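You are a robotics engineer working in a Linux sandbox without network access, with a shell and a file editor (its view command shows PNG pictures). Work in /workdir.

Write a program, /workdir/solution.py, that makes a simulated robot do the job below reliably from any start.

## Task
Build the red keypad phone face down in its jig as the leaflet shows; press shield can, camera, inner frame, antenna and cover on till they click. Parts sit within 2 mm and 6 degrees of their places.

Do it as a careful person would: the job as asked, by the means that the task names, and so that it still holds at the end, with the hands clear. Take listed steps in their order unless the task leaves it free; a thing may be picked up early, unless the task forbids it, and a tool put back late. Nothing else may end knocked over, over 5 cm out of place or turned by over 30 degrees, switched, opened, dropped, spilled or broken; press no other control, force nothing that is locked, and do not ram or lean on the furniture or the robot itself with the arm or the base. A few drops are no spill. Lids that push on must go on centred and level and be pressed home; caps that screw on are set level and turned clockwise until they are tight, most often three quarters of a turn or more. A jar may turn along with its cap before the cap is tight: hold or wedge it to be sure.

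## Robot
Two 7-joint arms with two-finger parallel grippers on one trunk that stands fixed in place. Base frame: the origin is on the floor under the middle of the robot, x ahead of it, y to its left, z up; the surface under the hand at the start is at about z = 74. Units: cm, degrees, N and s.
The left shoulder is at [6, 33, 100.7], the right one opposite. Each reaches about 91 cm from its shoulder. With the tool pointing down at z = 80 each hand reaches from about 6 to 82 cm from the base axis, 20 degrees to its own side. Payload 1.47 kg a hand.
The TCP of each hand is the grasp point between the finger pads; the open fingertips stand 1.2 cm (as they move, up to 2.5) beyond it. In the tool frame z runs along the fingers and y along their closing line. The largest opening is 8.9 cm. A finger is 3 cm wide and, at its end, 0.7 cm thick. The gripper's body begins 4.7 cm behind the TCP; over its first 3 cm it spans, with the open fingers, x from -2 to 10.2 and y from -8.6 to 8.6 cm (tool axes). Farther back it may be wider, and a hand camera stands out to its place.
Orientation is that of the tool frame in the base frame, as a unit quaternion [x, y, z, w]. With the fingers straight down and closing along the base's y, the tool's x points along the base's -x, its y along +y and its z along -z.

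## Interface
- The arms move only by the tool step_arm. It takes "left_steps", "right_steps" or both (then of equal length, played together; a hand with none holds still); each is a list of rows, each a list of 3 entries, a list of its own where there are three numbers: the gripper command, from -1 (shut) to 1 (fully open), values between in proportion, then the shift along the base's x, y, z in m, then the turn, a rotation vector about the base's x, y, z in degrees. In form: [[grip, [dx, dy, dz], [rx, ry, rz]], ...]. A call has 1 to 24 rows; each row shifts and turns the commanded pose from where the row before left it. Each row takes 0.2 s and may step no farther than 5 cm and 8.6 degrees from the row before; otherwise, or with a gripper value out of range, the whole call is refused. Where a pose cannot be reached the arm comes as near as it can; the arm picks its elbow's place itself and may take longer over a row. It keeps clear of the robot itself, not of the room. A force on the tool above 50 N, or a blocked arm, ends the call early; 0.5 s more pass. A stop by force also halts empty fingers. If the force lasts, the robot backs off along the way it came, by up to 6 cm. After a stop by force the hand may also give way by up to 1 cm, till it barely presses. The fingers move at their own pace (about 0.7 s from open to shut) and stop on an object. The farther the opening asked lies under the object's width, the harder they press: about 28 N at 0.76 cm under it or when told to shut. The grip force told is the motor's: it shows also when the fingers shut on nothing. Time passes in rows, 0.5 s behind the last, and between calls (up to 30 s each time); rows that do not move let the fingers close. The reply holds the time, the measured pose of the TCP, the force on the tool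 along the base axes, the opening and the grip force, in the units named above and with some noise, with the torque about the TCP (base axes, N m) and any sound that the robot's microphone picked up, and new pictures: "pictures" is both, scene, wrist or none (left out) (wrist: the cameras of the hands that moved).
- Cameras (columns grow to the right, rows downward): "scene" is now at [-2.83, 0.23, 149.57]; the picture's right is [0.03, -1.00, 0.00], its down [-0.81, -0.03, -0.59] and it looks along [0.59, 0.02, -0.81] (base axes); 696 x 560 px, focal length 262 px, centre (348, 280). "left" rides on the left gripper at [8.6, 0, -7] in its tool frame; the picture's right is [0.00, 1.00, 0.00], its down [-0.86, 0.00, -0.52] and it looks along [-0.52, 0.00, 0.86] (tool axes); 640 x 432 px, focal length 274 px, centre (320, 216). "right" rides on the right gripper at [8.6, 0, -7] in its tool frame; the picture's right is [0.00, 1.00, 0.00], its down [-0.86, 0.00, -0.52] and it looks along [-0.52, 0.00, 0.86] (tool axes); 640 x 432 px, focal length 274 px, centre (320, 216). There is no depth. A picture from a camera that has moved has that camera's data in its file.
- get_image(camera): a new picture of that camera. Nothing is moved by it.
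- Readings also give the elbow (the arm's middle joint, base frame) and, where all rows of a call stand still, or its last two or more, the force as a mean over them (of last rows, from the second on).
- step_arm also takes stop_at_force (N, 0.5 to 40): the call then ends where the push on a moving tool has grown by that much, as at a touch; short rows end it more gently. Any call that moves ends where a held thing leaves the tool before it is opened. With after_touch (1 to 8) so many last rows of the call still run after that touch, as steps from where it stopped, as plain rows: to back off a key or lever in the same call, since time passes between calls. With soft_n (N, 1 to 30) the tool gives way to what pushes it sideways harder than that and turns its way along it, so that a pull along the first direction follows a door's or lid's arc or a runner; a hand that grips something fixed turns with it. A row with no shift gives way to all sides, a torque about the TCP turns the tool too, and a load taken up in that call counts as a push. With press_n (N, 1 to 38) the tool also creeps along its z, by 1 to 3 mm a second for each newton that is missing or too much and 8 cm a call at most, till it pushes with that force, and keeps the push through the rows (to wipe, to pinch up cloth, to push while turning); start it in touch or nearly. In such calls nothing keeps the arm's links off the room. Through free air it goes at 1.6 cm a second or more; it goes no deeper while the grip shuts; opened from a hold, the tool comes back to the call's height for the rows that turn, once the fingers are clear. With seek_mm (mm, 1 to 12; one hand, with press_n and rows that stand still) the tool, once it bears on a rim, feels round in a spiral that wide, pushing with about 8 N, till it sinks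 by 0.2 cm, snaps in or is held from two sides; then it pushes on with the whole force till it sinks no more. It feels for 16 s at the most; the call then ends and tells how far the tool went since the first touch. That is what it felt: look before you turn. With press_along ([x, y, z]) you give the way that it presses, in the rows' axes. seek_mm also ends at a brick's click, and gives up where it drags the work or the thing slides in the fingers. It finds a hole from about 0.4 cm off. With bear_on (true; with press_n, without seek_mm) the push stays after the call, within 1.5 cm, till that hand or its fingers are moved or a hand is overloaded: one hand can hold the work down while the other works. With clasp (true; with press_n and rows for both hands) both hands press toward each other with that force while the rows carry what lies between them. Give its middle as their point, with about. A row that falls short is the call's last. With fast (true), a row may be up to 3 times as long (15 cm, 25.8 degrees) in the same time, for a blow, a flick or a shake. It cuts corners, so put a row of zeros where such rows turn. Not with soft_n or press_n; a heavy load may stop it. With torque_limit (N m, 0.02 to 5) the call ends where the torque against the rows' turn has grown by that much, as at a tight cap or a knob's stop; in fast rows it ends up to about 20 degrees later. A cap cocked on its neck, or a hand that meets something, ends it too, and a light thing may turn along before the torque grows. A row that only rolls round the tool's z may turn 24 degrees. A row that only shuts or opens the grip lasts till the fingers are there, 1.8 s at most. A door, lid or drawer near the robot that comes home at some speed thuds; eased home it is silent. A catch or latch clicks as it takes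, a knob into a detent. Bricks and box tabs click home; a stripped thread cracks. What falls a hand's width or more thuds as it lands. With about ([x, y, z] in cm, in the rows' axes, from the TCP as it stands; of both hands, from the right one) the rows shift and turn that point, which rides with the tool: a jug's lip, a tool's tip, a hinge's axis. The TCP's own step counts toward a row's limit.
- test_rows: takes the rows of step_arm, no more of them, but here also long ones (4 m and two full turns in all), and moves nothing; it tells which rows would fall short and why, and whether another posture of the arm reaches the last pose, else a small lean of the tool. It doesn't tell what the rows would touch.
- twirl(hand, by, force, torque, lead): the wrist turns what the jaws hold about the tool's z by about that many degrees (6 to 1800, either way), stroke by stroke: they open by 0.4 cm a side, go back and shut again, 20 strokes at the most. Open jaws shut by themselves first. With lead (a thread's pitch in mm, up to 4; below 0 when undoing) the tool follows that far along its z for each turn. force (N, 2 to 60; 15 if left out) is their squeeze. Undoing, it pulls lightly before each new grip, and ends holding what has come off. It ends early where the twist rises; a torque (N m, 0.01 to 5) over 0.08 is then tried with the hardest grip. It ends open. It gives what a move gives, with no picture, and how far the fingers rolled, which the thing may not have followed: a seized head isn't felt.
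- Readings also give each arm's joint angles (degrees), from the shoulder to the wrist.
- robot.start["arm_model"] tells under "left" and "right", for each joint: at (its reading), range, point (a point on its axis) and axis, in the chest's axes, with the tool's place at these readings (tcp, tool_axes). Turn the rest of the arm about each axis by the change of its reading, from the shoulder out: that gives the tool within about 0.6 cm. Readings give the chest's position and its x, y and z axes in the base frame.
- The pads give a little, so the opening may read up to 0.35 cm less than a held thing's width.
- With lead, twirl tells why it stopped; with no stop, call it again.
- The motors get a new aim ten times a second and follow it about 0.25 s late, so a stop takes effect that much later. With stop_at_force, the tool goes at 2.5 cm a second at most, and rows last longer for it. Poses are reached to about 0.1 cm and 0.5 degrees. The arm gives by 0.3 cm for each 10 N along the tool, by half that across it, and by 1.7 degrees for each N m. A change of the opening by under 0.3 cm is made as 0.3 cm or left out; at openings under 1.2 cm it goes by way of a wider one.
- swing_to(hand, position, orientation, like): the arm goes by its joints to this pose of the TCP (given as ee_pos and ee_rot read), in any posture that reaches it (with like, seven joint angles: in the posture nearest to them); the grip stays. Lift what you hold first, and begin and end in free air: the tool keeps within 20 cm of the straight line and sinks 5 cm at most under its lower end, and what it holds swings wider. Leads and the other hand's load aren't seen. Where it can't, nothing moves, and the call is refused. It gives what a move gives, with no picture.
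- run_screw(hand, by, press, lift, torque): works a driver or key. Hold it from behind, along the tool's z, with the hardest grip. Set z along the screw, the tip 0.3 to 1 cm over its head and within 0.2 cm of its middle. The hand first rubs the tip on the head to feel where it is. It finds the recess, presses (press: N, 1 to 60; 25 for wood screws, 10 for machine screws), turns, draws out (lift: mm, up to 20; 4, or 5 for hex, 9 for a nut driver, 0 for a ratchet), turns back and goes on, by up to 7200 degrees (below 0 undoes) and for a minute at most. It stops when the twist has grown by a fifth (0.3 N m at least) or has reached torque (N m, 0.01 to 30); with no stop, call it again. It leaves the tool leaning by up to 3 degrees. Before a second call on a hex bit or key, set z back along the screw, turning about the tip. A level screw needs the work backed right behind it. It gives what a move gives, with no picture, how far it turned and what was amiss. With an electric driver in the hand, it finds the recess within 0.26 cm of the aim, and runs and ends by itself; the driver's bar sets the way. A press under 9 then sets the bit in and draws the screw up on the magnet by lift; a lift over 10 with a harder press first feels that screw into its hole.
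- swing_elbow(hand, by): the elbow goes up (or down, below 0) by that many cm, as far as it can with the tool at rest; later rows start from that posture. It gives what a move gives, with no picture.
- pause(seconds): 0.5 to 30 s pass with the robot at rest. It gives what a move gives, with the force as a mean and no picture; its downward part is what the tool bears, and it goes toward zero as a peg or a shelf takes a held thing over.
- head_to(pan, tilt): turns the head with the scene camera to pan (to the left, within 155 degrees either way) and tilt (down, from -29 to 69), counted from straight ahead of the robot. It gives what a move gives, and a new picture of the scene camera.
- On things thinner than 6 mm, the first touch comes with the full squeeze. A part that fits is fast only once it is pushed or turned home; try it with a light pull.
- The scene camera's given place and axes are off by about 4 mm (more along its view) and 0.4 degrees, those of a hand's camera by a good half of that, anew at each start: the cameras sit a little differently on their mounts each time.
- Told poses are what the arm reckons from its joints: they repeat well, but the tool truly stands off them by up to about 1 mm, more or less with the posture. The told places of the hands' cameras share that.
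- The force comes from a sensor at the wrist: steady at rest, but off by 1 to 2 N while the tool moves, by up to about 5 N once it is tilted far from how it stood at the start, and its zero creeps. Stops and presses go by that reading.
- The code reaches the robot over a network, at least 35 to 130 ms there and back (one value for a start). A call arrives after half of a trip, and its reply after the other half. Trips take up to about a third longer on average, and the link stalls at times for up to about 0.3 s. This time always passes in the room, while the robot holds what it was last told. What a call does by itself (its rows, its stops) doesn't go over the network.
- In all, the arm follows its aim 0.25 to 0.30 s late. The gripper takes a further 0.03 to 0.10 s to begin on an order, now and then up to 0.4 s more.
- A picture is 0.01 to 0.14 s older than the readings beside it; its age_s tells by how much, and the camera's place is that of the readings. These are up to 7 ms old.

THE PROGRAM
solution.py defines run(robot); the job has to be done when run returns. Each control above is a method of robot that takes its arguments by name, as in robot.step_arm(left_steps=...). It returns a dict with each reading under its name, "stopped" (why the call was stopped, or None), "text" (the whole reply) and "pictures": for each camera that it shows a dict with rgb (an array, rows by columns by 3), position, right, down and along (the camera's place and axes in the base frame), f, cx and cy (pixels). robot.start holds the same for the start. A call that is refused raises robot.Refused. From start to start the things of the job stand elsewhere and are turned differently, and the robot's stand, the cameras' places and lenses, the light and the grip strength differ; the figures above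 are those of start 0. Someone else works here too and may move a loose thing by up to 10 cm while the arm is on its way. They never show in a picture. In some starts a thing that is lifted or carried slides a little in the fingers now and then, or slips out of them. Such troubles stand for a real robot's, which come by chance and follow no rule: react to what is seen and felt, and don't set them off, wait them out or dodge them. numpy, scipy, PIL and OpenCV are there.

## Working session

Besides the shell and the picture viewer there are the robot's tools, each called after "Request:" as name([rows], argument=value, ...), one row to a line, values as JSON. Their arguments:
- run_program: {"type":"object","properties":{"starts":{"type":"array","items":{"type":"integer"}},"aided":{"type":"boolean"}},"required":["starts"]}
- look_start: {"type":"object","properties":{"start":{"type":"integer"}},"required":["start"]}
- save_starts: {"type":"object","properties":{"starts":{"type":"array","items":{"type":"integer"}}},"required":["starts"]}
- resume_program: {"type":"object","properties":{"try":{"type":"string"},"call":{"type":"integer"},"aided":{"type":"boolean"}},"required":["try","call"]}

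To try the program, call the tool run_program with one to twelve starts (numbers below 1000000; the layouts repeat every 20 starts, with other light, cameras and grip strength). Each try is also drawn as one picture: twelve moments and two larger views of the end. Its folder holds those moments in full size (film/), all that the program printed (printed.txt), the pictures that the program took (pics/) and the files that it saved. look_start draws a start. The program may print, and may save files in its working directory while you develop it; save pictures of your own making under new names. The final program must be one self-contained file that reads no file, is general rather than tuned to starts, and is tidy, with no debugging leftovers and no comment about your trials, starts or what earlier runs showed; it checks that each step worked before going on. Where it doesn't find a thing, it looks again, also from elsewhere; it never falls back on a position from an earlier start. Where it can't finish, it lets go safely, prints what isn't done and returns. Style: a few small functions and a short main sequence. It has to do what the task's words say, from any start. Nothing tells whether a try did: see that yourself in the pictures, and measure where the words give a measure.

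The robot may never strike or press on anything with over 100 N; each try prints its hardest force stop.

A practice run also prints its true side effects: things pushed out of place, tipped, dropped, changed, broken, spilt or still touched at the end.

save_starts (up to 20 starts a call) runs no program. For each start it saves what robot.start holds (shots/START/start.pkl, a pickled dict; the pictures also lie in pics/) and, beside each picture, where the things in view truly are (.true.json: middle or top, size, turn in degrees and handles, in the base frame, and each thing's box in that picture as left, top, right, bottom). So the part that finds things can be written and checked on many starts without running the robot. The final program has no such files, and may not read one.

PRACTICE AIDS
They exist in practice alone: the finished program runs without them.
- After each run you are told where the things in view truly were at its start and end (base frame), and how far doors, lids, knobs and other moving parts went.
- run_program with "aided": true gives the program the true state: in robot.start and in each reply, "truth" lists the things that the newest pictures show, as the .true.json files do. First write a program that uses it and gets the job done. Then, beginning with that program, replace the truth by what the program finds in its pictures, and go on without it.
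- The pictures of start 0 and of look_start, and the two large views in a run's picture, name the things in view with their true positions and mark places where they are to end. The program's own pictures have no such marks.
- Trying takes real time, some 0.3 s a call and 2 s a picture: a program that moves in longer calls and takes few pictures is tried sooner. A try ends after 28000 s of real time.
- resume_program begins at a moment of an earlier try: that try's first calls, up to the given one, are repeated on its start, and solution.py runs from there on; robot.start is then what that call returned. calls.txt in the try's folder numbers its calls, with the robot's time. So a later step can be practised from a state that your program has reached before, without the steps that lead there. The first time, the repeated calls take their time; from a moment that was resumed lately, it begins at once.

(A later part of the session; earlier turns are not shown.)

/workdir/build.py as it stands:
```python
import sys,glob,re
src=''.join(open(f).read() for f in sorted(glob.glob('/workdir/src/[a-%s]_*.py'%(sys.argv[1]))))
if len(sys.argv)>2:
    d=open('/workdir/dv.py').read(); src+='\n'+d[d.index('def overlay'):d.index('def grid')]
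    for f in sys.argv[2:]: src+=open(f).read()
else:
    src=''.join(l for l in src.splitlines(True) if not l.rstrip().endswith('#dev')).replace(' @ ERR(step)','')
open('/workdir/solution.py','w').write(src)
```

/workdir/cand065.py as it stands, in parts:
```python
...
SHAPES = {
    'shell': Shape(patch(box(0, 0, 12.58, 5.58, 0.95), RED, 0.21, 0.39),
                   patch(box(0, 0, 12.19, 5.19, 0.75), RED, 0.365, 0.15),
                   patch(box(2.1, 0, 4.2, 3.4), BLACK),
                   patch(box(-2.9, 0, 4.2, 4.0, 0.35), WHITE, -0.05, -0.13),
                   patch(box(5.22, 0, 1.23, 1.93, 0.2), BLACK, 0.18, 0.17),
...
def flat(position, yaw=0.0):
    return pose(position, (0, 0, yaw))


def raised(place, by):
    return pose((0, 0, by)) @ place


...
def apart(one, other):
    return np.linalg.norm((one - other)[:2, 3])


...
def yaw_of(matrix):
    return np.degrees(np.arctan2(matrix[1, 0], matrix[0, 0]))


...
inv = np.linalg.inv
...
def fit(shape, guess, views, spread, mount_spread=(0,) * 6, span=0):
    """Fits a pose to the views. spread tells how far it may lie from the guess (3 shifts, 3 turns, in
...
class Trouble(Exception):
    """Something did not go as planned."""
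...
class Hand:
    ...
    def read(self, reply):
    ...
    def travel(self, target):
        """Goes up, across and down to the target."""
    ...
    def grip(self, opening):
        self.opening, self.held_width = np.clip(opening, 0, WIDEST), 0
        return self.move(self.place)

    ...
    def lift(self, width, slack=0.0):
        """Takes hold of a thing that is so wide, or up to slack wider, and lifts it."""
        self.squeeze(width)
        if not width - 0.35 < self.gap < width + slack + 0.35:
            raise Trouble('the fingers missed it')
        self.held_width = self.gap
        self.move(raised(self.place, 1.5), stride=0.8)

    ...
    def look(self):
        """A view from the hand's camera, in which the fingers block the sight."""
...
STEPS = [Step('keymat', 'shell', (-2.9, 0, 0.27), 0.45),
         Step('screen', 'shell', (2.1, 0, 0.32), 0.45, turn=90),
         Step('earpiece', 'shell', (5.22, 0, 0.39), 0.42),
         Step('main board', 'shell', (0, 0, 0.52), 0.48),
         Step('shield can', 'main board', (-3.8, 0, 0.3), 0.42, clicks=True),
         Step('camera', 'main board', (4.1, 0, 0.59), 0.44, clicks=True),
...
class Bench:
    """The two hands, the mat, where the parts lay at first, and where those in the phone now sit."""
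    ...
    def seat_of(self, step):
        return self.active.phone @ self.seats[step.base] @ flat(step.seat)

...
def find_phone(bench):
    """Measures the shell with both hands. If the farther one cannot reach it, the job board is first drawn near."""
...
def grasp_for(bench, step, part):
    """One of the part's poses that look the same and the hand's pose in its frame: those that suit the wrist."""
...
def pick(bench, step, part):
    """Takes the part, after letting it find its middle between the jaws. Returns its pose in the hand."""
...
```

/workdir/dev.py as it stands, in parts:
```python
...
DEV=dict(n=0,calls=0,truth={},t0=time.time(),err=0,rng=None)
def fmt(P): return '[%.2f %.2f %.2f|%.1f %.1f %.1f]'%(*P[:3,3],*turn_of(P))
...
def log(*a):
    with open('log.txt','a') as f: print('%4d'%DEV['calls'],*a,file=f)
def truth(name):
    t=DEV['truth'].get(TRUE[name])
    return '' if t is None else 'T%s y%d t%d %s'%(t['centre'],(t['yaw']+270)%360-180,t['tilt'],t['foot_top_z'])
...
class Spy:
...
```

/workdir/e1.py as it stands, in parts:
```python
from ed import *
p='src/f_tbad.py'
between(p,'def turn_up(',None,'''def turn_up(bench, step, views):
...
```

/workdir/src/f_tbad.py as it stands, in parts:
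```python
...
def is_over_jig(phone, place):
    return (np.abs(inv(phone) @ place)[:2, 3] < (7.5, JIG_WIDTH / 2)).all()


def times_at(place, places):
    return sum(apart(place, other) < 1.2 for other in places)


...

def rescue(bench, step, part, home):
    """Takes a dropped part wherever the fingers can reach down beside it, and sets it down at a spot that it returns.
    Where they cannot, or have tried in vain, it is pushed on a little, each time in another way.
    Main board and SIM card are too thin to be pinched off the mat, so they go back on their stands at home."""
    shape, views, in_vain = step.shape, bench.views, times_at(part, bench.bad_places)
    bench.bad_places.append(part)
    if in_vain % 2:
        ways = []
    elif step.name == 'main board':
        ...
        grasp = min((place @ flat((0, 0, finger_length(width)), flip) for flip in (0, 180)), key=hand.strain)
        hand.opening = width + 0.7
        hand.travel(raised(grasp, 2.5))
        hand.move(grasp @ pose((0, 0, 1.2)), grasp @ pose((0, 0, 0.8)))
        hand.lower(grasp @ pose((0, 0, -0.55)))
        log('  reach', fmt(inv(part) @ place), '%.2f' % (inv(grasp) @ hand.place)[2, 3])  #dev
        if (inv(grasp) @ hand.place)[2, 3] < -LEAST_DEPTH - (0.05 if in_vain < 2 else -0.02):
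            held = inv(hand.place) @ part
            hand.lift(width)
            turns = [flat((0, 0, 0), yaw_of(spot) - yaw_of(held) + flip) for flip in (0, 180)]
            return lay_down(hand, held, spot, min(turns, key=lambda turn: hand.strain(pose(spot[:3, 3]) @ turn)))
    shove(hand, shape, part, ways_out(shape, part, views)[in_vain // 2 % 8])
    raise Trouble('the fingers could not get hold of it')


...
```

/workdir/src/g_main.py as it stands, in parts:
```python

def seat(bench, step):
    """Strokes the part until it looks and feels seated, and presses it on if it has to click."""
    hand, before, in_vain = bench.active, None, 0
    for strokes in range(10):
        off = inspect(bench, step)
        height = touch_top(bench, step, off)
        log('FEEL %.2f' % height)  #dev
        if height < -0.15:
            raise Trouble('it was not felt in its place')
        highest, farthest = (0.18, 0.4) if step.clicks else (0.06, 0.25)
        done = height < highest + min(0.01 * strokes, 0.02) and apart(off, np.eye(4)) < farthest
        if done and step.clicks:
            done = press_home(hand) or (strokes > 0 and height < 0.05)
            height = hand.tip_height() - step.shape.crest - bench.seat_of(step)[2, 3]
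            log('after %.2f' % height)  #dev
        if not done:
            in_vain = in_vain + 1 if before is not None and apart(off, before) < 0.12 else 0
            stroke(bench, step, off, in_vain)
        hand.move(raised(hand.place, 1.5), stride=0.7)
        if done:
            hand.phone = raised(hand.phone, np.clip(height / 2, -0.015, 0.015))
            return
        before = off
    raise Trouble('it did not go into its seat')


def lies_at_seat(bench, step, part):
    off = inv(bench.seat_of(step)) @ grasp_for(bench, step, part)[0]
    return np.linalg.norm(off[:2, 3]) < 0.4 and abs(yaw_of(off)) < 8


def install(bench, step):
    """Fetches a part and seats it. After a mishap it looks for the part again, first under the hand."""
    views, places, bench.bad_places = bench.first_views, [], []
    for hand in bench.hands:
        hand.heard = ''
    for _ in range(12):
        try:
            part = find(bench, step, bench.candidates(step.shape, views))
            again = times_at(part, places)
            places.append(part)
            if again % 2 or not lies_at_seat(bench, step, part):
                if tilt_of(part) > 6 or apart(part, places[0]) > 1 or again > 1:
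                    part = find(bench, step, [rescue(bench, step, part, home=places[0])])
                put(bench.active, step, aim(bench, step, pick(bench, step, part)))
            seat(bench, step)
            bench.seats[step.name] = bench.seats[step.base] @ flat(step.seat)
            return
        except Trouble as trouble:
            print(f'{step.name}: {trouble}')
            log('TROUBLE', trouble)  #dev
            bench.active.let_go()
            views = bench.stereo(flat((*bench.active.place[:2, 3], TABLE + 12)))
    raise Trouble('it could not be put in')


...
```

```bash
cd /workdir; python - <<'E'
def sub(f,a,b):
    s=open(f).read(); assert s.count(a)==1,(f,a); open(f,'w').write(s.replace(a,b))
g='src/g_main.py'
sub(g,'def seat(bench, step):','def seat(bench, step, off):')
sub(g,'        off = inspect(bench, step)\n','        off = inspect(bench, step, off)\n')
sub(g,"0.015))\n            return\n","0.015))\n            if step.name == 'sim card':\n                inspect(bench, step)    # it is so thin that the fingers feel little difference if it is gone\n            return\n")
sub(g,'''def lies_at_seat(bench, step, part):
    off = inv(bench.seat_of(step)) @ grasp_for(bench, step, part)[0]
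    return np.linalg.norm(off[:2, 3]) < 0.4 and abs(yaw_of(off)) < 8
''','''def lies_at_seat(step, off):
    """Whether a part can be stroked in from where it lies. The shell's wall leaves no room to take its large parts."""
    farthest, turn = (1.6, 20) if step.name in ('keymat', 'screen') else (0.4, 8)
    return apart(off, np.eye(4)) < farthest and abs(yaw_of(off)) < turn
''')
sub(g,"            again = times_at(part, places)\n","            again, off = times_at(part, places), inv(bench.seat_of(step)) @ grasp_for(bench, step, part)[0]\n            log('OFF', fmt(off), again)  #dev\n")
sub(g,"not lies_at_seat(bench, step, part):","not lies_at_seat(step, off):")
sub(g,"pick(bench, step, part)))\n            seat(bench, step)\n","pick(bench, step, part)))\n                off = np.eye(4)\n            seat(bench, step, off)\n")
t='src/f_tbad.py'
sub(t,'def rescue(bench, step, part, home):','''def came_along(bench, step):
    """Whether what the part goes onto is seen to have been lifted with it."""
    base, views = bench.active.phone @ bench.seats[step.base], [bench.active.look()]
    stayed, rose = (fit(SHAPES[step.base], raised(base, z), views, (0.2, 0.2, z / 5, z, z, 1), span=4)[1]
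                    for z in (0, 1.5))
    log('ALONG %.2f %.2f' % (stayed, rose), truth('shell'))  #dev
    return rose > max(stayed + 0.1, 0.45)


def rescue(bench, step, part, home):''')
sub(t,"            hand.lift(width)\n            turns","            hand.lift(width)\n            if is_over_jig(hand.phone, part) and came_along(bench, step):\n                raise Trouble('the phone came along with it')\n            turns")
E
grep -n "aim(bench" src/g_main.py
cat > chaos6.py <<'E'

CH=dict(dropped=False,old=False)
_aim,_find,_lies,_inspect=aim,find,lies_at_seat,inspect
def lies_at_seat(step,off): return _lies(step,off) and (not CH['old'] or apart(off,np.eye(4))<.25)
def stop():
    if DEV['calls']>CH['limit']: raise TimeoutError
def find(*a): stop(); return _find(*a)
def inspect(*a): stop(); return _inspect(*a)
def aim(bench,step,held):
    hand=bench.active; rng=DEV['rng']
    if CH['dropped']: return _aim(bench,step,held)
    CH['dropped']=True
    r,a=rng.uniform(.5,1.4),rng.uniform(0,6.28); at=(r*np.cos(a),r*np.sin(a),0); yaw=rng.uniform(-10,10)
    if CH['old']: at=(rng.uniform(.2,.6),-rng.uniform(.35,.55),0); yaw=rng.uniform(-2,2)
    hand.travel(raised(bench.seat_of(step)@flat(at,yaw)@inv(held),1.5 if CH['old'] else 2.6)); hand.held_width=0; hand.grip(hand.gap+.8)
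    log('DROP',np.array(at),'%.0f'%yaw)
    raise Trouble('dropped')
def run(robot):
    robot=Spy(robot); bench=Bench(robot); find_phone(bench); rng=DEV['rng']
    CH['old']=rng.random()<.4; step=STEPS[0 if CH['old'] else int(rng.random()<.5)]; CH['limit']=DEV['calls']+85
    log('=====',step.name,'old' if CH['old'] else 'new')
    try: install(bench,step); log('OK',truth(step.name),truth('shell'))
    except (Trouble,TimeoutError) as e: log('FAILED',repr(e),truth(step.name),truth('shell'))
E
python build.py g dev.py chaos6.py; python -c "import solution"
```

```text
51:                put(bench.active, step, aim(bench, step, pick(bench, step, part)))
```

Request:
run_program(starts=[3,0,1,2,4,6,8,9,10,12,13,16], aided=true)

```text
start 3: the program ran to its end; ended at 239 s after 139 calls; force stops 0; side effects: none; picture: runs/069_start3/film.png
truly, at the start (base frame, cm): gold earpiece middle [42.0, -14.5, 75.5], turned -90.0 degrees; small screen middle [31.0, 22.5, 75.5], turned -90.0 degrees; white keymat middle [33.0, -6.5, 75.5], turned -90.0 degrees; green main board middle [44.5, 22.5, 75.5], turned -90.0 degrees; blue vibration motor middle [49.0, -14.5, 75.6], turned -90.0 degrees; yellow sim card middle [34.5, -15.0, 75.3], turned -90.0 degrees; round loudspeaker middle [42.0, -6.5, 75.5], turned -90.0 degrees; white battery pack middle [31.0, 14.0, 75.5], turned -90.0 degrees; shield can middle [49.0, -6.5, 75.2], turned -90.0 degrees; square camera middle [53.6, -9.6, 75.0], turned -133.0 degrees; grey inner frame middle [48.1, 14.5, 75.0], turned -102.0 degrees; orange antenna middle [49.0, -22.0, 75.5], turned -90.0 degrees; red battery cover middle [51.6, 36.4, 75.4], turned 138.0 degrees; red face shell middle [44.0,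 4.0, 75.9], turned -90.0 degrees; blue job board middle [40.0, 4.0, 75.9], turned -90.0 degrees; keypad phone leaflet middle [70.9, -0.2, 87.3], turned -94.0 degrees
truly, at the end (base frame, cm): small screen middle [31.0, 22.5, 75.5], turned -90.0 degrees; white keymat middle [41.2, 4.1, 75.5], turned -90.0 degrees; green main board middle [44.5, 22.5, 75.5], turned -90.0 degrees; blue vibration motor middle [49.0, -14.5, 75.6], turned -90.0 degrees; yellow sim card middle [34.5, -15.0, 75.3], turned -90.0 degrees; round loudspeaker middle [42.0, -6.5, 75.5], turned -90.0 degrees; white battery pack middle [31.0, 14.0, 75.5], turned -90.0 degrees; shield can middle [49.0, -6.5, 75.2], turned -90.0 degrees; grey inner frame middle [48.1, 14.5, 75.0], turned -102.0 degrees; red battery cover middle [51.6, 36.4, 75.4], turned 138.0 degrees; blue job board middle [40.0, 4.0, 75.9], turned -90.0 degrees; red face shell middle [44.0, 4.0, 75.9], turned -90.0 degrees; keypad phone leaflet middle [70.9, -0.2, 87.3], turned -94.0 degrees
keymat: dropped

start 0: the program ran to its end; ended at 259 s after 141 calls; force stops 0; side effects: none; picture: runs/069_start0/film.png
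truly, at the start (base frame, cm): gold earpiece middle [52.0, -24.5, 75.5], turned -90.0 degrees; small screen middle [41.0, 12.5, 75.5], turned -90.0 degrees; white keymat middle [43.0, -16.5, 75.5], turned -90.0 degrees; green main board middle [54.5, 12.5, 75.5], turned -90.0 degrees; blue vibration motor middle [59.0, -24.5, 75.6], turned -90.0 degrees; yellow sim card middle [44.5, -25.0, 75.3], turned -90.0 degrees; round loudspeaker middle [52.0, -16.5, 75.5], turned -90.0 degrees; white battery pack middle [41.0, 4.0, 75.5], turned -90.0 degrees; shield can middle [59.0, -16.5, 75.2], turned -90.0 degrees; square camera middle [66.5, -22.1, 74.8], turned 137.0 degrees; grey inner frame middle [54.5, 4.0, 75.0], turned -90.0 degrees; orange antenna middle [59.0, -32.0, 75.5], turned -90.0 degrees; red battery cover middle [49.9, 25.2, 75.4], turned 81.0 degrees; blue job board middle [50.0, -6.0, 75.9], turned -90.0 degrees; red face shell middle [54.0, -6.0, 75.9], turned -90.0 degrees
truly, at the end (base frame, cm): small screen middle [56.0, -6.3, 75.8], turned -100.0 degrees; white keymat middle [43.0, -16.5, 75.5], turned -90.0 degrees; green main board middle [54.5, 12.5, 75.5], turned -90.0 degrees; blue vibration motor middle [59.0, -24.5, 75.6], turned -90.0 degrees; yellow sim card middle [44.5, -25.0, 75.3], turned -90.0 degrees; round loudspeaker middle [52.0, -16.5, 75.5], turned -90.0 degrees; white battery pack middle [41.0, 4.0, 75.5], turned -90.0 degrees; shield can middle [59.0, -16.5, 75.2], turned -90.0 degrees; square camera middle [66.5, -22.4, 74.8], turned 153.0 degrees; grey inner frame middle [54.5, 4.0, 75.0], turned -90.0 degrees; red battery cover middle [49.9, 25.2, 75.4], turned 81.0 degrees; red face shell middle [54.0, -6.0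, 75.9], turned -90.0 degrees; blue job board middle [50.0, -6.0, 75.9], turned -90.0 degrees; keypad phone leaflet middle [79.3, -5.4, 87.3], turned -91.0 degrees; white usb lead middle [58.7, 55.3, 74.2]; white wide usb plug middle [56.6, 64.8, 74.4], turned 0.0 degrees
screen: dropped

start 1: the program ran to its end; ended at 209 s after 123 calls; force stops 0; side effects: none; picture: runs/069_start1/film.png
truly, at the start (base frame, cm): gold earpiece middle [52.0, -19.5, 75.5], turned -90.0 degrees; small screen middle [41.0, 17.5, 75.5], turned -90.0 degrees; white keymat middle [43.0, -11.5, 75.5], turned -90.0 degrees; green main board middle [54.5, 17.5, 75.5], turned -90.0 degrees; blue vibration motor middle [59.0, -19.5, 75.6], turned -90.0 degrees; yellow sim card middle [44.5, -20.0, 75.3], turned -90.0 degrees; round loudspeaker middle [52.0, -11.5, 75.5], turned -90.0 degrees; white battery pack middle [41.0, 9.0, 75.5], turned -90.0 degrees; shield can middle [59.0, -11.5, 75.2], turned -90.0 degrees; square camera middle [56.2, -26.7, 75.0], turned 30.0 degrees; grey inner frame middle [54.5, 9.0, 75.0], turned -90.0 degrees; orange antenna middle [59.0, -27.0, 75.5], turned -90.0 degrees; red battery cover middle [60.8, 29.0, 75.4], turned 78.0 degrees; blue job board middle [50.0, -1.0, 75.9], turned -90.0 degrees; red face shell middle [54.0, -1.0, 75.9], turned -90.0 degrees
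truly, at the end (base frame, cm): small screen middle [41.0, 17.5, 75.5], turned -90.0 degrees; white keymat middle [51.1, -1.0, 75.5], turned -90.0 degrees; green main board middle [54.5, 17.5, 75.5], turned -90.0 degrees; blue vibration motor middle [59.0, -19.5, 75.6], turned -90.0 degrees; yellow sim card middle [44.5, -20.0, 75.3], turned -90.0 degrees; round loudspeaker middle [52.0, -11.5, 75.5], turned -90.0 degrees; white battery pack middle [41.0, 9.0, 75.5], turned -90.0 degrees; shield can middle [59.0, -11.5, 75.2], turned -90.0 degrees; grey inner frame middle [54.5, 9.0, 75.0], turned -90.0 degrees; orange antenna middle [59.0, -27.0, 75.5], turned -90.0 degrees; red battery cover middle [60.8, 29.0, 75.4], turned 78.0 degrees; blue job board middle [50.0, -1.0, 75.9], turned -90.0 degrees; red face shell middle [54.0, -1.0, 75.9], turned -90.0 degrees; keypad phone leaflet middle [80.7, -6.4, 87.3], turned -96.0 degrees; white usb lead middle [58.7, 60.3, 74.2]; white wide usb plug middle [56.6, 69.8, 74.4], turned 0.0 degrees
keymat: dropped
keymat: the fingers missed it
keymat: the fingers could not get hold of it

start 2: the program ran to its end; ended at 218 s after 127 calls; force stops 0; side effects: none; picture: runs/069_start2/film.png
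truly, at the start (base frame, cm): gold earpiece middle [47.0, -24.5, 75.5], turned -90.0 degrees; small screen middle [36.0, 12.5, 75.5], turned -90.0 degrees; white keymat middle [38.0, -16.5, 75.5], turned -90.0 degrees; green main board middle [49.5, 12.5, 75.5], turned -90.0 degrees; blue vibration motor middle [54.0, -24.5, 75.6], turned -90.0 degrees; yellow sim card middle [39.5, -25.0, 75.3], turned -90.0 degrees; round loudspeaker middle [47.0, -16.5, 75.5], turned -90.0 degrees; white battery pack middle [36.0, 4.0, 75.5], turned -90.0 degrees; shield can middle [54.0, -16.5, 75.2], turned -90.0 degrees; square camera middle [33.7, -8.9, 75.0], turned -37.0 degrees; grey inner frame middle [49.5, 4.0, 75.0], turned -90.0 degrees; orange antenna middle [54.0, -32.0, 75.5], turned -90.0 degrees; red battery cover middle [46.4, 26.0, 75.4], turned 180.0 degrees; red face shell middle [49.0, -6.0, 75.9], turned -90.0 degrees; blue job board middle [45.0, -6.0, 75.9], turned -90.0 degrees; keypad phone leaflet middle [73.6, 4.4, 87.3], turned -88.0 degrees
truly, at the end (base frame, cm): small screen middle [36.0, 12.5, 75.5], turned -90.0 degrees; white keymat middle [46.1, -6.0, 75.5], turned -91.0 degrees; green main board middle [49.5, 12.5, 75.5], turned -90.0 degrees; blue vibration motor middle [54.0, -24.5, 75.6], turned -90.0 degrees; yellow sim card middle [39.5, -25.0, 75.3], turned -90.0 degrees; round loudspeaker middle [47.0, -16.5, 75.5], turned -90.0 degrees; white battery pack middle [36.0, 4.0, 75.5], turned -90.0 degrees; shield can middle [54.0, -16.5, 75.2], turned -90.0 degrees; square camera middle [33.7, -8.9, 75.0], turned -37.0 degrees; grey inner frame middle [53.7, 2.8, 75.0], turned -91.0 degrees; orange antenna middle [54.0, -32.0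, 75.5], turned -90.0 degrees; red battery cover middle [46.4, 26.0, 75.4], turned 180.0 degrees; blue job board middle [45.0, -6.0, 75.9], turned -90.0 degrees; red face shell middle [49.0, -6.0, 75.9], turned -90.0 degrees; keypad phone leaflet middle [73.6, 4.4, 87.3], turned -88.0 degrees; white usb lead middle [53.7, 55.3, 74.2]
keymat: dropped

start 4: the program ran to its end; ended at 204 s after 119 calls; force stops 0; side effects: none; picture: runs/069_start4/film.png
truly, at the start (base frame, cm): gold earpiece middle [42.0, -9.5, 75.5], turned -90.0 degrees; small screen middle [31.0, 27.5, 75.5], turned -90.0 degrees; white keymat middle [33.0, -1.5, 75.5], turned -90.0 degrees; green main board middle [44.5, 27.5, 75.5], turned -90.0 degrees; blue vibration motor middle [49.0, -9.5, 75.6], turned -90.0 degrees; yellow sim card middle [34.5, -10.0, 75.3], turned -90.0 degrees; round loudspeaker middle [42.0, -1.5, 75.5], turned -90.0 degrees; white battery pack middle [31.0, 19.0, 75.5], turned -90.0 degrees; shield can middle [49.0, -1.5, 75.2], turned -90.0 degrees; grey inner frame middle [51.7, 36.6, 75.0], turned -71.0 degrees; orange antenna middle [49.0, -17.0, 75.5], turned -90.0 degrees; red battery cover middle [33.2, 38.1, 75.4], turned -153.0 degrees; red face shell middle [44.0, 9.0, 75.9], turned -90.0 degrees; blue job board middle [40.0, 9.0, 75.9], turned -90.0 degrees; keypad phone leaflet middle [68.8, 6.1, 87.3], turned -91.0 degrees
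truly, at the end (base frame, cm): gold earpiece middle [42.0, -9.5, 75.5], turned -90.0 degrees; small screen middle [31.0, 27.5, 75.5], turned -90.0 degrees; white keymat middle [41.1, 8.9, 75.5], turned -90.0 degrees; green main board middle [44.5, 27.5, 75.5], turned -90.0 degrees; blue vibration motor middle [49.0, -9.5, 75.6], turned -90.0 degrees; yellow sim card middle [34.5, -10.0, 75.3], turned -90.0 degrees; round loudspeaker middle [42.0, -1.5, 75.5], turned -90.0 degrees; white battery pack middle [31.0, 19.0, 75.5], turned -90.0 degrees; shield can middle [49.0, -1.5, 75.2], turned -90.0 degrees; grey inner frame middle [51.7, 36.6, 75.0], turned -71.0 degrees; red battery cover middle [33.2, 38.1, 75.4], turned -153.0 degrees; blue job board middle [40.0, 9.0, 75.9], turned -90.0 degrees; red face shell middle [44.0, 9.0, 75.9], turned -90.0 degrees; keypad phone leaflet middle [68.8, 6.1, 87.3], turned -91.0 degrees
keymat: dropped

start 6: the program ran to its end; ended at 232 s after 134 calls; force stops 0; side effects: none; picture: runs/069_start6/film.png
truly, at the start (base frame, cm): gold earpiece middle [42.0, -19.5, 75.5], turned -90.0 degrees; small screen middle [31.0, 17.5, 75.5], turned -90.0 degrees; white keymat middle [33.0, -11.5, 75.5], turned -90.0 degrees; green main board middle [44.5, 17.5, 75.5], turned -90.0 degrees; blue vibration motor middle [49.0, -19.5, 75.6], turned -90.0 degrees; yellow sim card middle [34.5, -20.0, 75.3], turned -90.0 degrees; round loudspeaker middle [42.0, -11.5, 75.5], turned -90.0 degrees; white battery pack middle [31.0, 9.0, 75.5], turned -90.0 degrees; shield can middle [49.0, -11.5, 75.2], turned -90.0 degrees; grey inner frame middle [44.5, 9.0, 75.0], turned -90.0 degrees; orange antenna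 middle [49.0, -27.0, 75.5], turned -90.0 degrees; red battery cover middle [49.7, 30.0, 75.4], turned -144.0 degrees; red face shell middle [44.0, -1.0, 75.9], turned -90.0 degrees; blue job board middle [40.0, -1.0, 75.9], turned -90.0 degrees; keypad phone leaflet middle [67.9, -1.2, 87.3], turned -88.0 degrees
truly, at the end (base frame, cm): small screen middle [31.0, 17.5, 75.5], turned -90.0 degrees; white keymat middle [41.1, -1.0, 75.5], turned -90.0 degrees; green main board middle [44.5, 17.5, 75.5], turned -90.0 degrees; blue vibration motor middle [49.0, -19.5, 75.6], turned -90.0 degrees; yellow sim card middle [34.5, -20.0, 75.3], turned -90.0 degrees; round loudspeaker middle [42.0, -11.5, 75.5], turned -90.0 degrees; white battery pack middle [31.0, 9.0, 75.5], turned -90.0 degrees; shield can middle [49.0, -11.5, 75.2], turned -90.0 degrees; square camera middle [24.4, 1.8, 75.0], turned -139.0 degrees; grey inner frame middle [44.5, 9.0, 75.0], turned -90.0 degrees; red battery cover middle [49.7, 30.0, 75.4], turned -144.0 degrees; red face shell middle [44.0, -1.0, 75.9], turned -90.0 degrees; blue job board middle [40.0, -1.0, 75.9], turned -90.0 degrees; keypad phone leaflet middle [67.9, -1.2, 87.3], turned -88.0 degrees; white usb lead middle [48.7, 60.3, 74.2]; white wide usb plug middle [46.6, 69.7, 74.4], turned 0.0 degrees
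keymat: dropped
keymat: the fingers missed it
keymat: the fingers could not get hold of it

start 8: the program ran to its end; ended at 232 s after 125 calls; force stops 0; side effects: none; picture: runs/069_start8/film.png
truly, at the start (base frame, cm): gold earpiece middle [47.0, -24.5, 75.5], turned -90.0 degrees; small screen middle [36.0, 12.5, 75.5], turned -90.0 degrees; white keymat middle [38.0, -16.5, 75.5], turned -90.0 degrees; green main board middle [49.5, 12.5, 75.5], turned -90.0 degrees; blue vibration motor middle [54.0, -24.5, 75.6], turned -90.0 degrees; yellow sim card middle [39.5, -25.0, 75.3], turned -90.0 degrees; round loudspeaker middle [47.0, -16.5, 75.5], turned -90.0 degrees; white battery pack middle [36.0, 4.0, 75.5], turned -90.0 degrees; shield can middle [54.0, -16.5, 75.2], turned -90.0 degrees; grey inner frame middle [49.5, 4.0, 75.0], turned -90.0 degrees; orange antenna middle [54.0, -32.0, 75.5], turned -90.0 degrees; red battery cover middle [54.0, 21.0, 75.4], turned 99.0 degrees; red face shell middle [49.0, -6.0, 75.9], turned -90.0 degrees; blue job board middle [45.0, -6.0, 75.9], turned -90.0 degrees; keypad phone leaflet middle [76.1, 3.5, 87.3], turned -94.0 degrees
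truly, at the end (base frame, cm): small screen middle [51.1, -6.0, 75.6], turned -90.0 degrees; white keymat middle [38.0, -16.5, 75.5], turned -90.0 degrees; green main board middle [49.5, 12.5, 75.5], turned -90.0 degrees; yellow sim card middle [39.5, -25.0, 75.3], turned -90.0 degrees; round loudspeaker middle [47.0, -16.5, 75.5], turned -90.0 degrees; white battery pack middle [36.0, 4.0, 75.5], turned -90.0 degrees; shield can middle [54.0, -16.5, 75.2], turned -90.0 degrees; grey inner frame middle [49.5, 4.0, 75.0], turned -90.0 degrees; red battery cover middle [54.0, 21.0, 75.4], turned 99.0 degrees; red face shell middle [49.0, -6.0, 75.9], turned -90.0 degrees; blue job board middle [45.0, -6.0, 75.9], turned -90.0 degrees; keypad phone leaflet middle [76.1, 3.5, 87.3], turned -94.0 degrees; white usb lead middle [53.7, 55.3, 74.2]; white wide usb plug middle [51.6, 64.8, 74.4], turned 0.0 degrees; white small usb plug middle [55.8, 64.7, 74.4], turned 0.0 degrees
screen: dropped

start 9: the program ran to its end; ended at 270 s after 144 calls; force stops 0; side effects: none; picture: runs/069_start9/film.png
truly, at the start (base frame, cm): gold earpiece middle [42.0, -29.5, 75.5], turned -90.0 degrees; small screen middle [31.0, 7.5, 75.5], turned -90.0 degrees; white keymat middle [33.0, -21.5, 75.5], turned -90.0 degrees; green main board middle [44.5, 7.5, 75.5], turned -90.0 degrees; blue vibration motor middle [49.0, -29.5, 75.6], turned -90.0 degrees; yellow sim card middle [34.5, -30.0, 75.3], turned -90.0 degrees; round loudspeaker middle [42.0, -21.5, 75.5], turned -90.0 degrees; white battery pack middle [31.0, -1.0, 75.5], turned -90.0 degrees; shield can middle [49.0, -21.5, 75.2], turned -90.0 degrees; square camera middle [52.7,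 -33.5, 75.0], turned -12.0 degrees; grey inner frame middle [47.9, 22.6, 75.0], turned -148.0 degrees; orange antenna middle [49.0, -37.0, 75.5], turned -90.0 degrees; red battery cover middle [32.2, 16.9, 75.4], turned 111.0 degrees; red face shell middle [44.0, -11.0, 75.9], turned -90.0 degrees; blue job board middle [40.0, -11.0, 75.9], turned -90.0 degrees; keypad phone leaflet middle [70.6, -10.8, 87.3], turned -93.0 degrees
truly, at the end (base frame, cm): gold earpiece middle [42.0, -29.5, 75.5], turned -90.0 degrees; small screen middle [31.0, 7.5, 75.5], turned -90.0 degrees; white keymat middle [41.6, -11.0, 75.6], turned -91.0 degrees; green main board middle [44.5, 7.5, 75.5], turned -90.0 degrees; blue vibration motor middle [49.0, -29.5, 75.6], turned -90.0 degrees; yellow sim card middle [34.5, -30.0, 75.3], turned -90.0 degrees; round loudspeaker middle [42.0, -21.5, 75.5], turned -90.0 degrees; white battery pack middle [31.0, -1.0, 75.5], turned -90.0 degrees; shield can middle [49.0, -21.5, 75.2], turned -90.0 degrees; square camera middle [52.7, -33.5, 75.0], turned -12.0 degrees; grey inner frame middle [47.9, 22.6, 75.0], turned -148.0 degrees; red battery cover middle [32.2, 16.9, 75.4], turned 111.0 degrees; red face shell middle [44.0, -11.0, 75.9], turned -90.0 degrees; blue job board middle [40.0, -11.0, 75.9], turned -90.0 degrees; white usb lead middle [48.7, 50.3, 74.2]; white wide usb plug middle [46.6, 59.7, 74.4], turned 0.0 degrees
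keymat: dropped
keymat: the fingers missed it
keymat: the fingers could not get hold of it
keymat: the fingers missed it
keymat: the fingers could not get hold of it

start 10: the program ran to its end; ended at 206 s after 115 calls; force stops 0; side effects: none; picture: runs/069_start10/film.png
truly, at the start (base frame, cm): gold earpiece middle [42.0, -24.5, 75.5], turned -90.0 degrees; small screen middle [31.0, 12.5, 75.5], turned -90.0 degrees; white keymat middle [33.0, -16.5, 75.5], turned -90.0 degrees; green main board middle [44.5, 12.5, 75.5], turned -90.0 degrees; blue vibration motor middle [49.0, -24.5, 75.6], turned -90.0 degrees; yellow sim card middle [34.5, -25.0, 75.3], turned -90.0 degrees; round loudspeaker middle [42.0, -16.5, 75.5], turned -90.0 degrees; white battery pack middle [31.0, 4.0, 75.5], turned -90.0 degrees; shield can middle [49.0, -16.5, 75.2], turned -90.0 degrees; square camera middle [30.3, -26.4, 75.0], turned -162.0 degrees; grey inner frame middle [44.5, 4.0, 75.0], turned -90.0 degrees; orange antenna middle [49.0, -32.0, 75.5], turned -90.0 degrees; red battery cover middle [35.1, 21.2, 75.4], turned 81.0 degrees; red face shell middle [44.0, -6.0, 75.9], turned -90.0 degrees; blue job board middle [40.0, -6.0, 75.9], turned -90.0 degrees; keypad phone leaflet middle [70.6, 1.1, 87.3], turned -92.0 degrees
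truly, at the end (base frame, cm): small screen middle [31.0, 12.5, 75.5], turned -90.0 degrees; white keymat middle [41.1, -5.9, 75.5], turned -90.0 degrees; green main board middle [44.5, 12.5, 75.5], turned -90.0 degrees; blue vibration motor middle [49.0, -24.5, 75.6], turned -90.0 degrees; yellow sim card middle [34.5, -25.0, 75.3], turned -90.0 degrees; round loudspeaker middle [42.0, -16.5, 75.5], turned -90.0 degrees; white battery pack middle [31.0, 4.0, 75.5], turned -90.0 degrees; shield can middle [49.0, -16.5, 75.2], turned -90.0 degrees; grey inner frame middle [44.5, 4.0, 75.0], turned -90.0 degrees; red battery cover middle [35.1, 21.2, 75.4], turned 81.0 degrees; blue job board middle [40.0, -6.0, 75.9], turned -90.0 degrees; red face shell middle [44.0, -6.0, 75.9], turned -90.0 degrees; white usb lead middle [48.7, 55.3, 74.2]; keypad phone leaflet middle [70.6, 1.1, 87.3], turned -92.0 degrees; white wide usb plug middle [46.6, 64.7, 74.4], turned 0.0 degrees; white small usb plug middle [50.8, 64.7, 74.4], turned 0.0 degrees
keymat: dropped

start 12: the program ran to its end; ended at 227 s after 135 calls; force stops 0; side effects: none; picture: runs/069_start12/film.png
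truly, at the start (base frame, cm): gold earpiece middle [42.0, -24.5, 75.5], turned -90.0 degrees; small screen middle [31.0, 12.5, 75.5], turned -90.0 degrees; white keymat middle [33.0, -16.5, 75.5], turned -90.0 degrees; green main board middle [44.5, 12.5, 75.5], turned -90.0 degrees; blue vibration motor middle [49.0, -24.5, 75.6], turned -90.0 degrees; yellow sim card middle [34.5, -25.0, 75.3], turned -90.0 degrees; round loudspeaker middle [42.0, -16.5, 75.5], turned -90.0 degrees; white battery pack middle [31.0, 4.0, 75.5], turned -90.0 degrees; shield can middle [49.0, -16.5, 75.2], turned -90.0 degrees; square camera middle [31.3, -28.1, 75.0], turned 76.0 degrees; grey inner frame middle [44.5, 4.0, 75.0], turned -90.0 degrees; orange antenna middle [49.0, -32.0, 75.5], turned -90.0 degrees; red battery cover middle [39.1, 24.9, 75.4], turned -141.0 degrees; red face shell middle [44.0, -6.0, 75.9], turned -90.0 degrees; blue job board middle [40.0, -6.0, 75.9], turned -90.0 degrees; keypad phone leaflet middle [70.7, -11.7, 87.3], turned -90.0 degrees
truly, at the end (base frame, cm): small screen middle [31.0, 12.5, 75.5], turned -90.0 degrees; white keymat middle [41.1, -5.9, 75.5], turned -90.0 degrees; green main board middle [44.5, 12.5, 75.5], turned -90.0 degrees; blue vibration motor middle [49.0, -24.5, 75.6], turned -90.0 degrees; yellow sim card middle [34.5, -25.0, 75.3], turned -90.0 degrees; round loudspeaker middle [42.0, -16.5, 75.5], turned -90.0 degrees; white battery pack middle [31.0, 4.0, 75.5], turned -90.0 degrees; shield can middle [49.0, -16.5, 75.2], turned -90.0 degrees; square camera middle [31.3, -28.1, 75.0], turned 76.0 degrees; grey inner frame middle [44.5, 4.0, 75.0], turned -90.0 degrees; orange antenna middle [49.0,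 -32.0, 75.5], turned -90.0 degrees; red battery cover middle [39.1, 24.9, 75.4], turned -141.0 degrees; red face shell middle [44.0, -6.0, 75.9], turned -90.0 degrees; blue job board middle [40.0, -6.0, 75.9], turned -90.0 degrees; white usb lead middle [48.7, 55.3, 74.2]; keypad phone leaflet middle [70.7, -11.7, 87.3], turned -90.0 degrees
keymat: dropped
keymat: the fingers missed it
keymat: the fingers could not get hold of it

start 13: the program ran to its end; ended at 255 s after 134 calls; force stops 0; side effects: none; picture: runs/069_start13/film.png
truly, at the start (base frame, cm): gold earpiece middle [47.0, -19.5, 75.5], turned -90.0 degrees; small screen middle [36.0, 17.5, 75.5], turned -90.0 degrees; white keymat middle [38.0, -11.5, 75.5], turned -90.0 degrees; green main board middle [49.5, 17.5, 75.5], turned -90.0 degrees; blue vibration motor middle [54.0, -19.5, 75.6], turned -90.0 degrees; yellow sim card middle [39.5, -20.0, 75.3], turned -90.0 degrees; round loudspeaker middle [47.0, -11.5, 75.5], turned -90.0 degrees; white battery pack middle [36.0, 9.0, 75.5], turned -90.0 degrees; shield can middle [54.0, -11.5, 75.2], turned -90.0 degrees; square camera middle [60.4, -26.1, 75.0], turned 168.0 degrees; grey inner frame middle [49.5, 9.0, 75.0], turned -90.0 degrees; orange antenna middle [54.0, -27.0, 75.5], turned -90.0 degrees; red battery cover middle [46.8, 28.8, 75.4], turned 50.0 degrees; blue job board middle [45.0, -1.0, 75.9], turned -90.0 degrees; red face shell middle [49.0, -1.0, 75.9], turned -90.0 degrees
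truly, at the end (base frame, cm): gold earpiece middle [47.0, -19.5, 75.5], turned -90.0 degrees; small screen middle [50.5, -2.0, 75.8], turned -91.0 degrees; white keymat middle [38.0, -11.5, 75.5], turned -90.0 degrees; green main board middle [49.5, 17.5, 75.5], turned -90.0 degrees; blue vibration motor middle [54.0, -19.5, 75.6], turned -90.0 degrees; yellow sim card middle [39.5, -20.0, 75.3], turned -90.0 degrees; round loudspeaker middle [47.0, -11.5, 75.5], turned -90.0 degrees; white battery pack middle [36.0, 9.0, 75.5], turned -90.0 degrees; shield can middle [54.0, -11.5, 75.2], turned -90.0 degrees; square camera middle [60.4, -26.1, 75.0], turned 168.0 degrees; grey inner frame middle [49.5, 9.0, 75.0], turned -90.0 degrees; orange antenna middle [54.0, -27.0, 75.5], turned -90.0 degrees; red battery cover middle [46.8, 28.8, 75.4], turned 50.0 degrees; red face shell middle [49.0, -1.0, 75.9], turned -90.0 degrees; blue job board middle [45.0, -1.0, 75.9], turned -90.0 degrees; keypad phone leaflet middle [74.5, -6.9, 87.3], turned -87.0 degrees
screen: dropped

start 16: the program ran to its end; ended at 206 s after 126 calls; force stops 0; side effects: none; picture: runs/069_start16/film.png
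truly, at the start (base frame, cm): gold earpiece middle [42.0, -9.5, 75.5], turned -90.0 degrees; small screen middle [31.0, 27.5, 75.5], turned -90.0 degrees; white keymat middle [33.0, -1.5, 75.5], turned -90.0 degrees; green main board middle [44.5, 27.5, 75.5], turned -90.0 degrees; blue vibration motor middle [49.0, -9.5, 75.6], turned -90.0 degrees; yellow sim card middle [34.5, -10.0, 75.3], turned -90.0 degrees; round loudspeaker middle [42.0, -1.5, 75.5], turned -90.0 degrees; white battery pack middle [31.0, 19.0, 75.5], turned -90.0 degrees; shield can middle [49.0, -1.5, 75.2], turned -90.0 degrees; square camera middle [57.3, -21.4, 74.4], turned -177.0 degrees; grey inner frame middle [44.5, 19.0, 75.0], turned -90.0 degrees; orange antenna middle [49.0, -17.0, 75.5], turned -90.0 degrees; red battery cover middle [40.7, 38.0, 75.4], turned -117.0 degrees; keypad phone leaflet middle [69.9, 1.3, 87.3], turned -93.0 degrees; red face shell middle [44.0, 9.0, 75.9], turned -90.0 degrees; blue job board middle [40.0, 9.0, 75.9], turned -90.0 degrees
truly, at the end (base frame, cm): small screen middle [31.0, 27.5, 75.5], turned -90.0 degrees; white keymat middle [41.1, 9.0, 75.5], turned -90.0 degrees; green main board middle [44.5, 27.5, 75.5], turned -90.0 degrees; blue vibration motor middle [49.0, -9.5, 75.6], turned -90.0 degrees; yellow sim card middle [34.5, -10.0, 75.3], turned -90.0 degrees; round loudspeaker middle [42.0, -1.5, 75.5], turned -90.0 degrees; white battery pack middle [31.0, 19.0, 75.5], turned -90.0 degrees; shield can middle [49.0, -1.5, 75.2], turned -90.0 degrees; grey inner frame middle [44.5, 19.0, 75.0], turned -90.0 degrees; red battery cover middle [40.7, 38.0, 75.4], turned -117.0 degrees; blue job board middle [40.0, 9.0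, 75.9], turned -90.0 degrees; red face shell middle [44.0, 9.0, 75.9], turned -90.0 degrees; keypad phone leaflet middle [69.9, 1.3, 87.3], turned -93.0 degrees
keymat: it slipped out of the fingers
keymat: dropped
```

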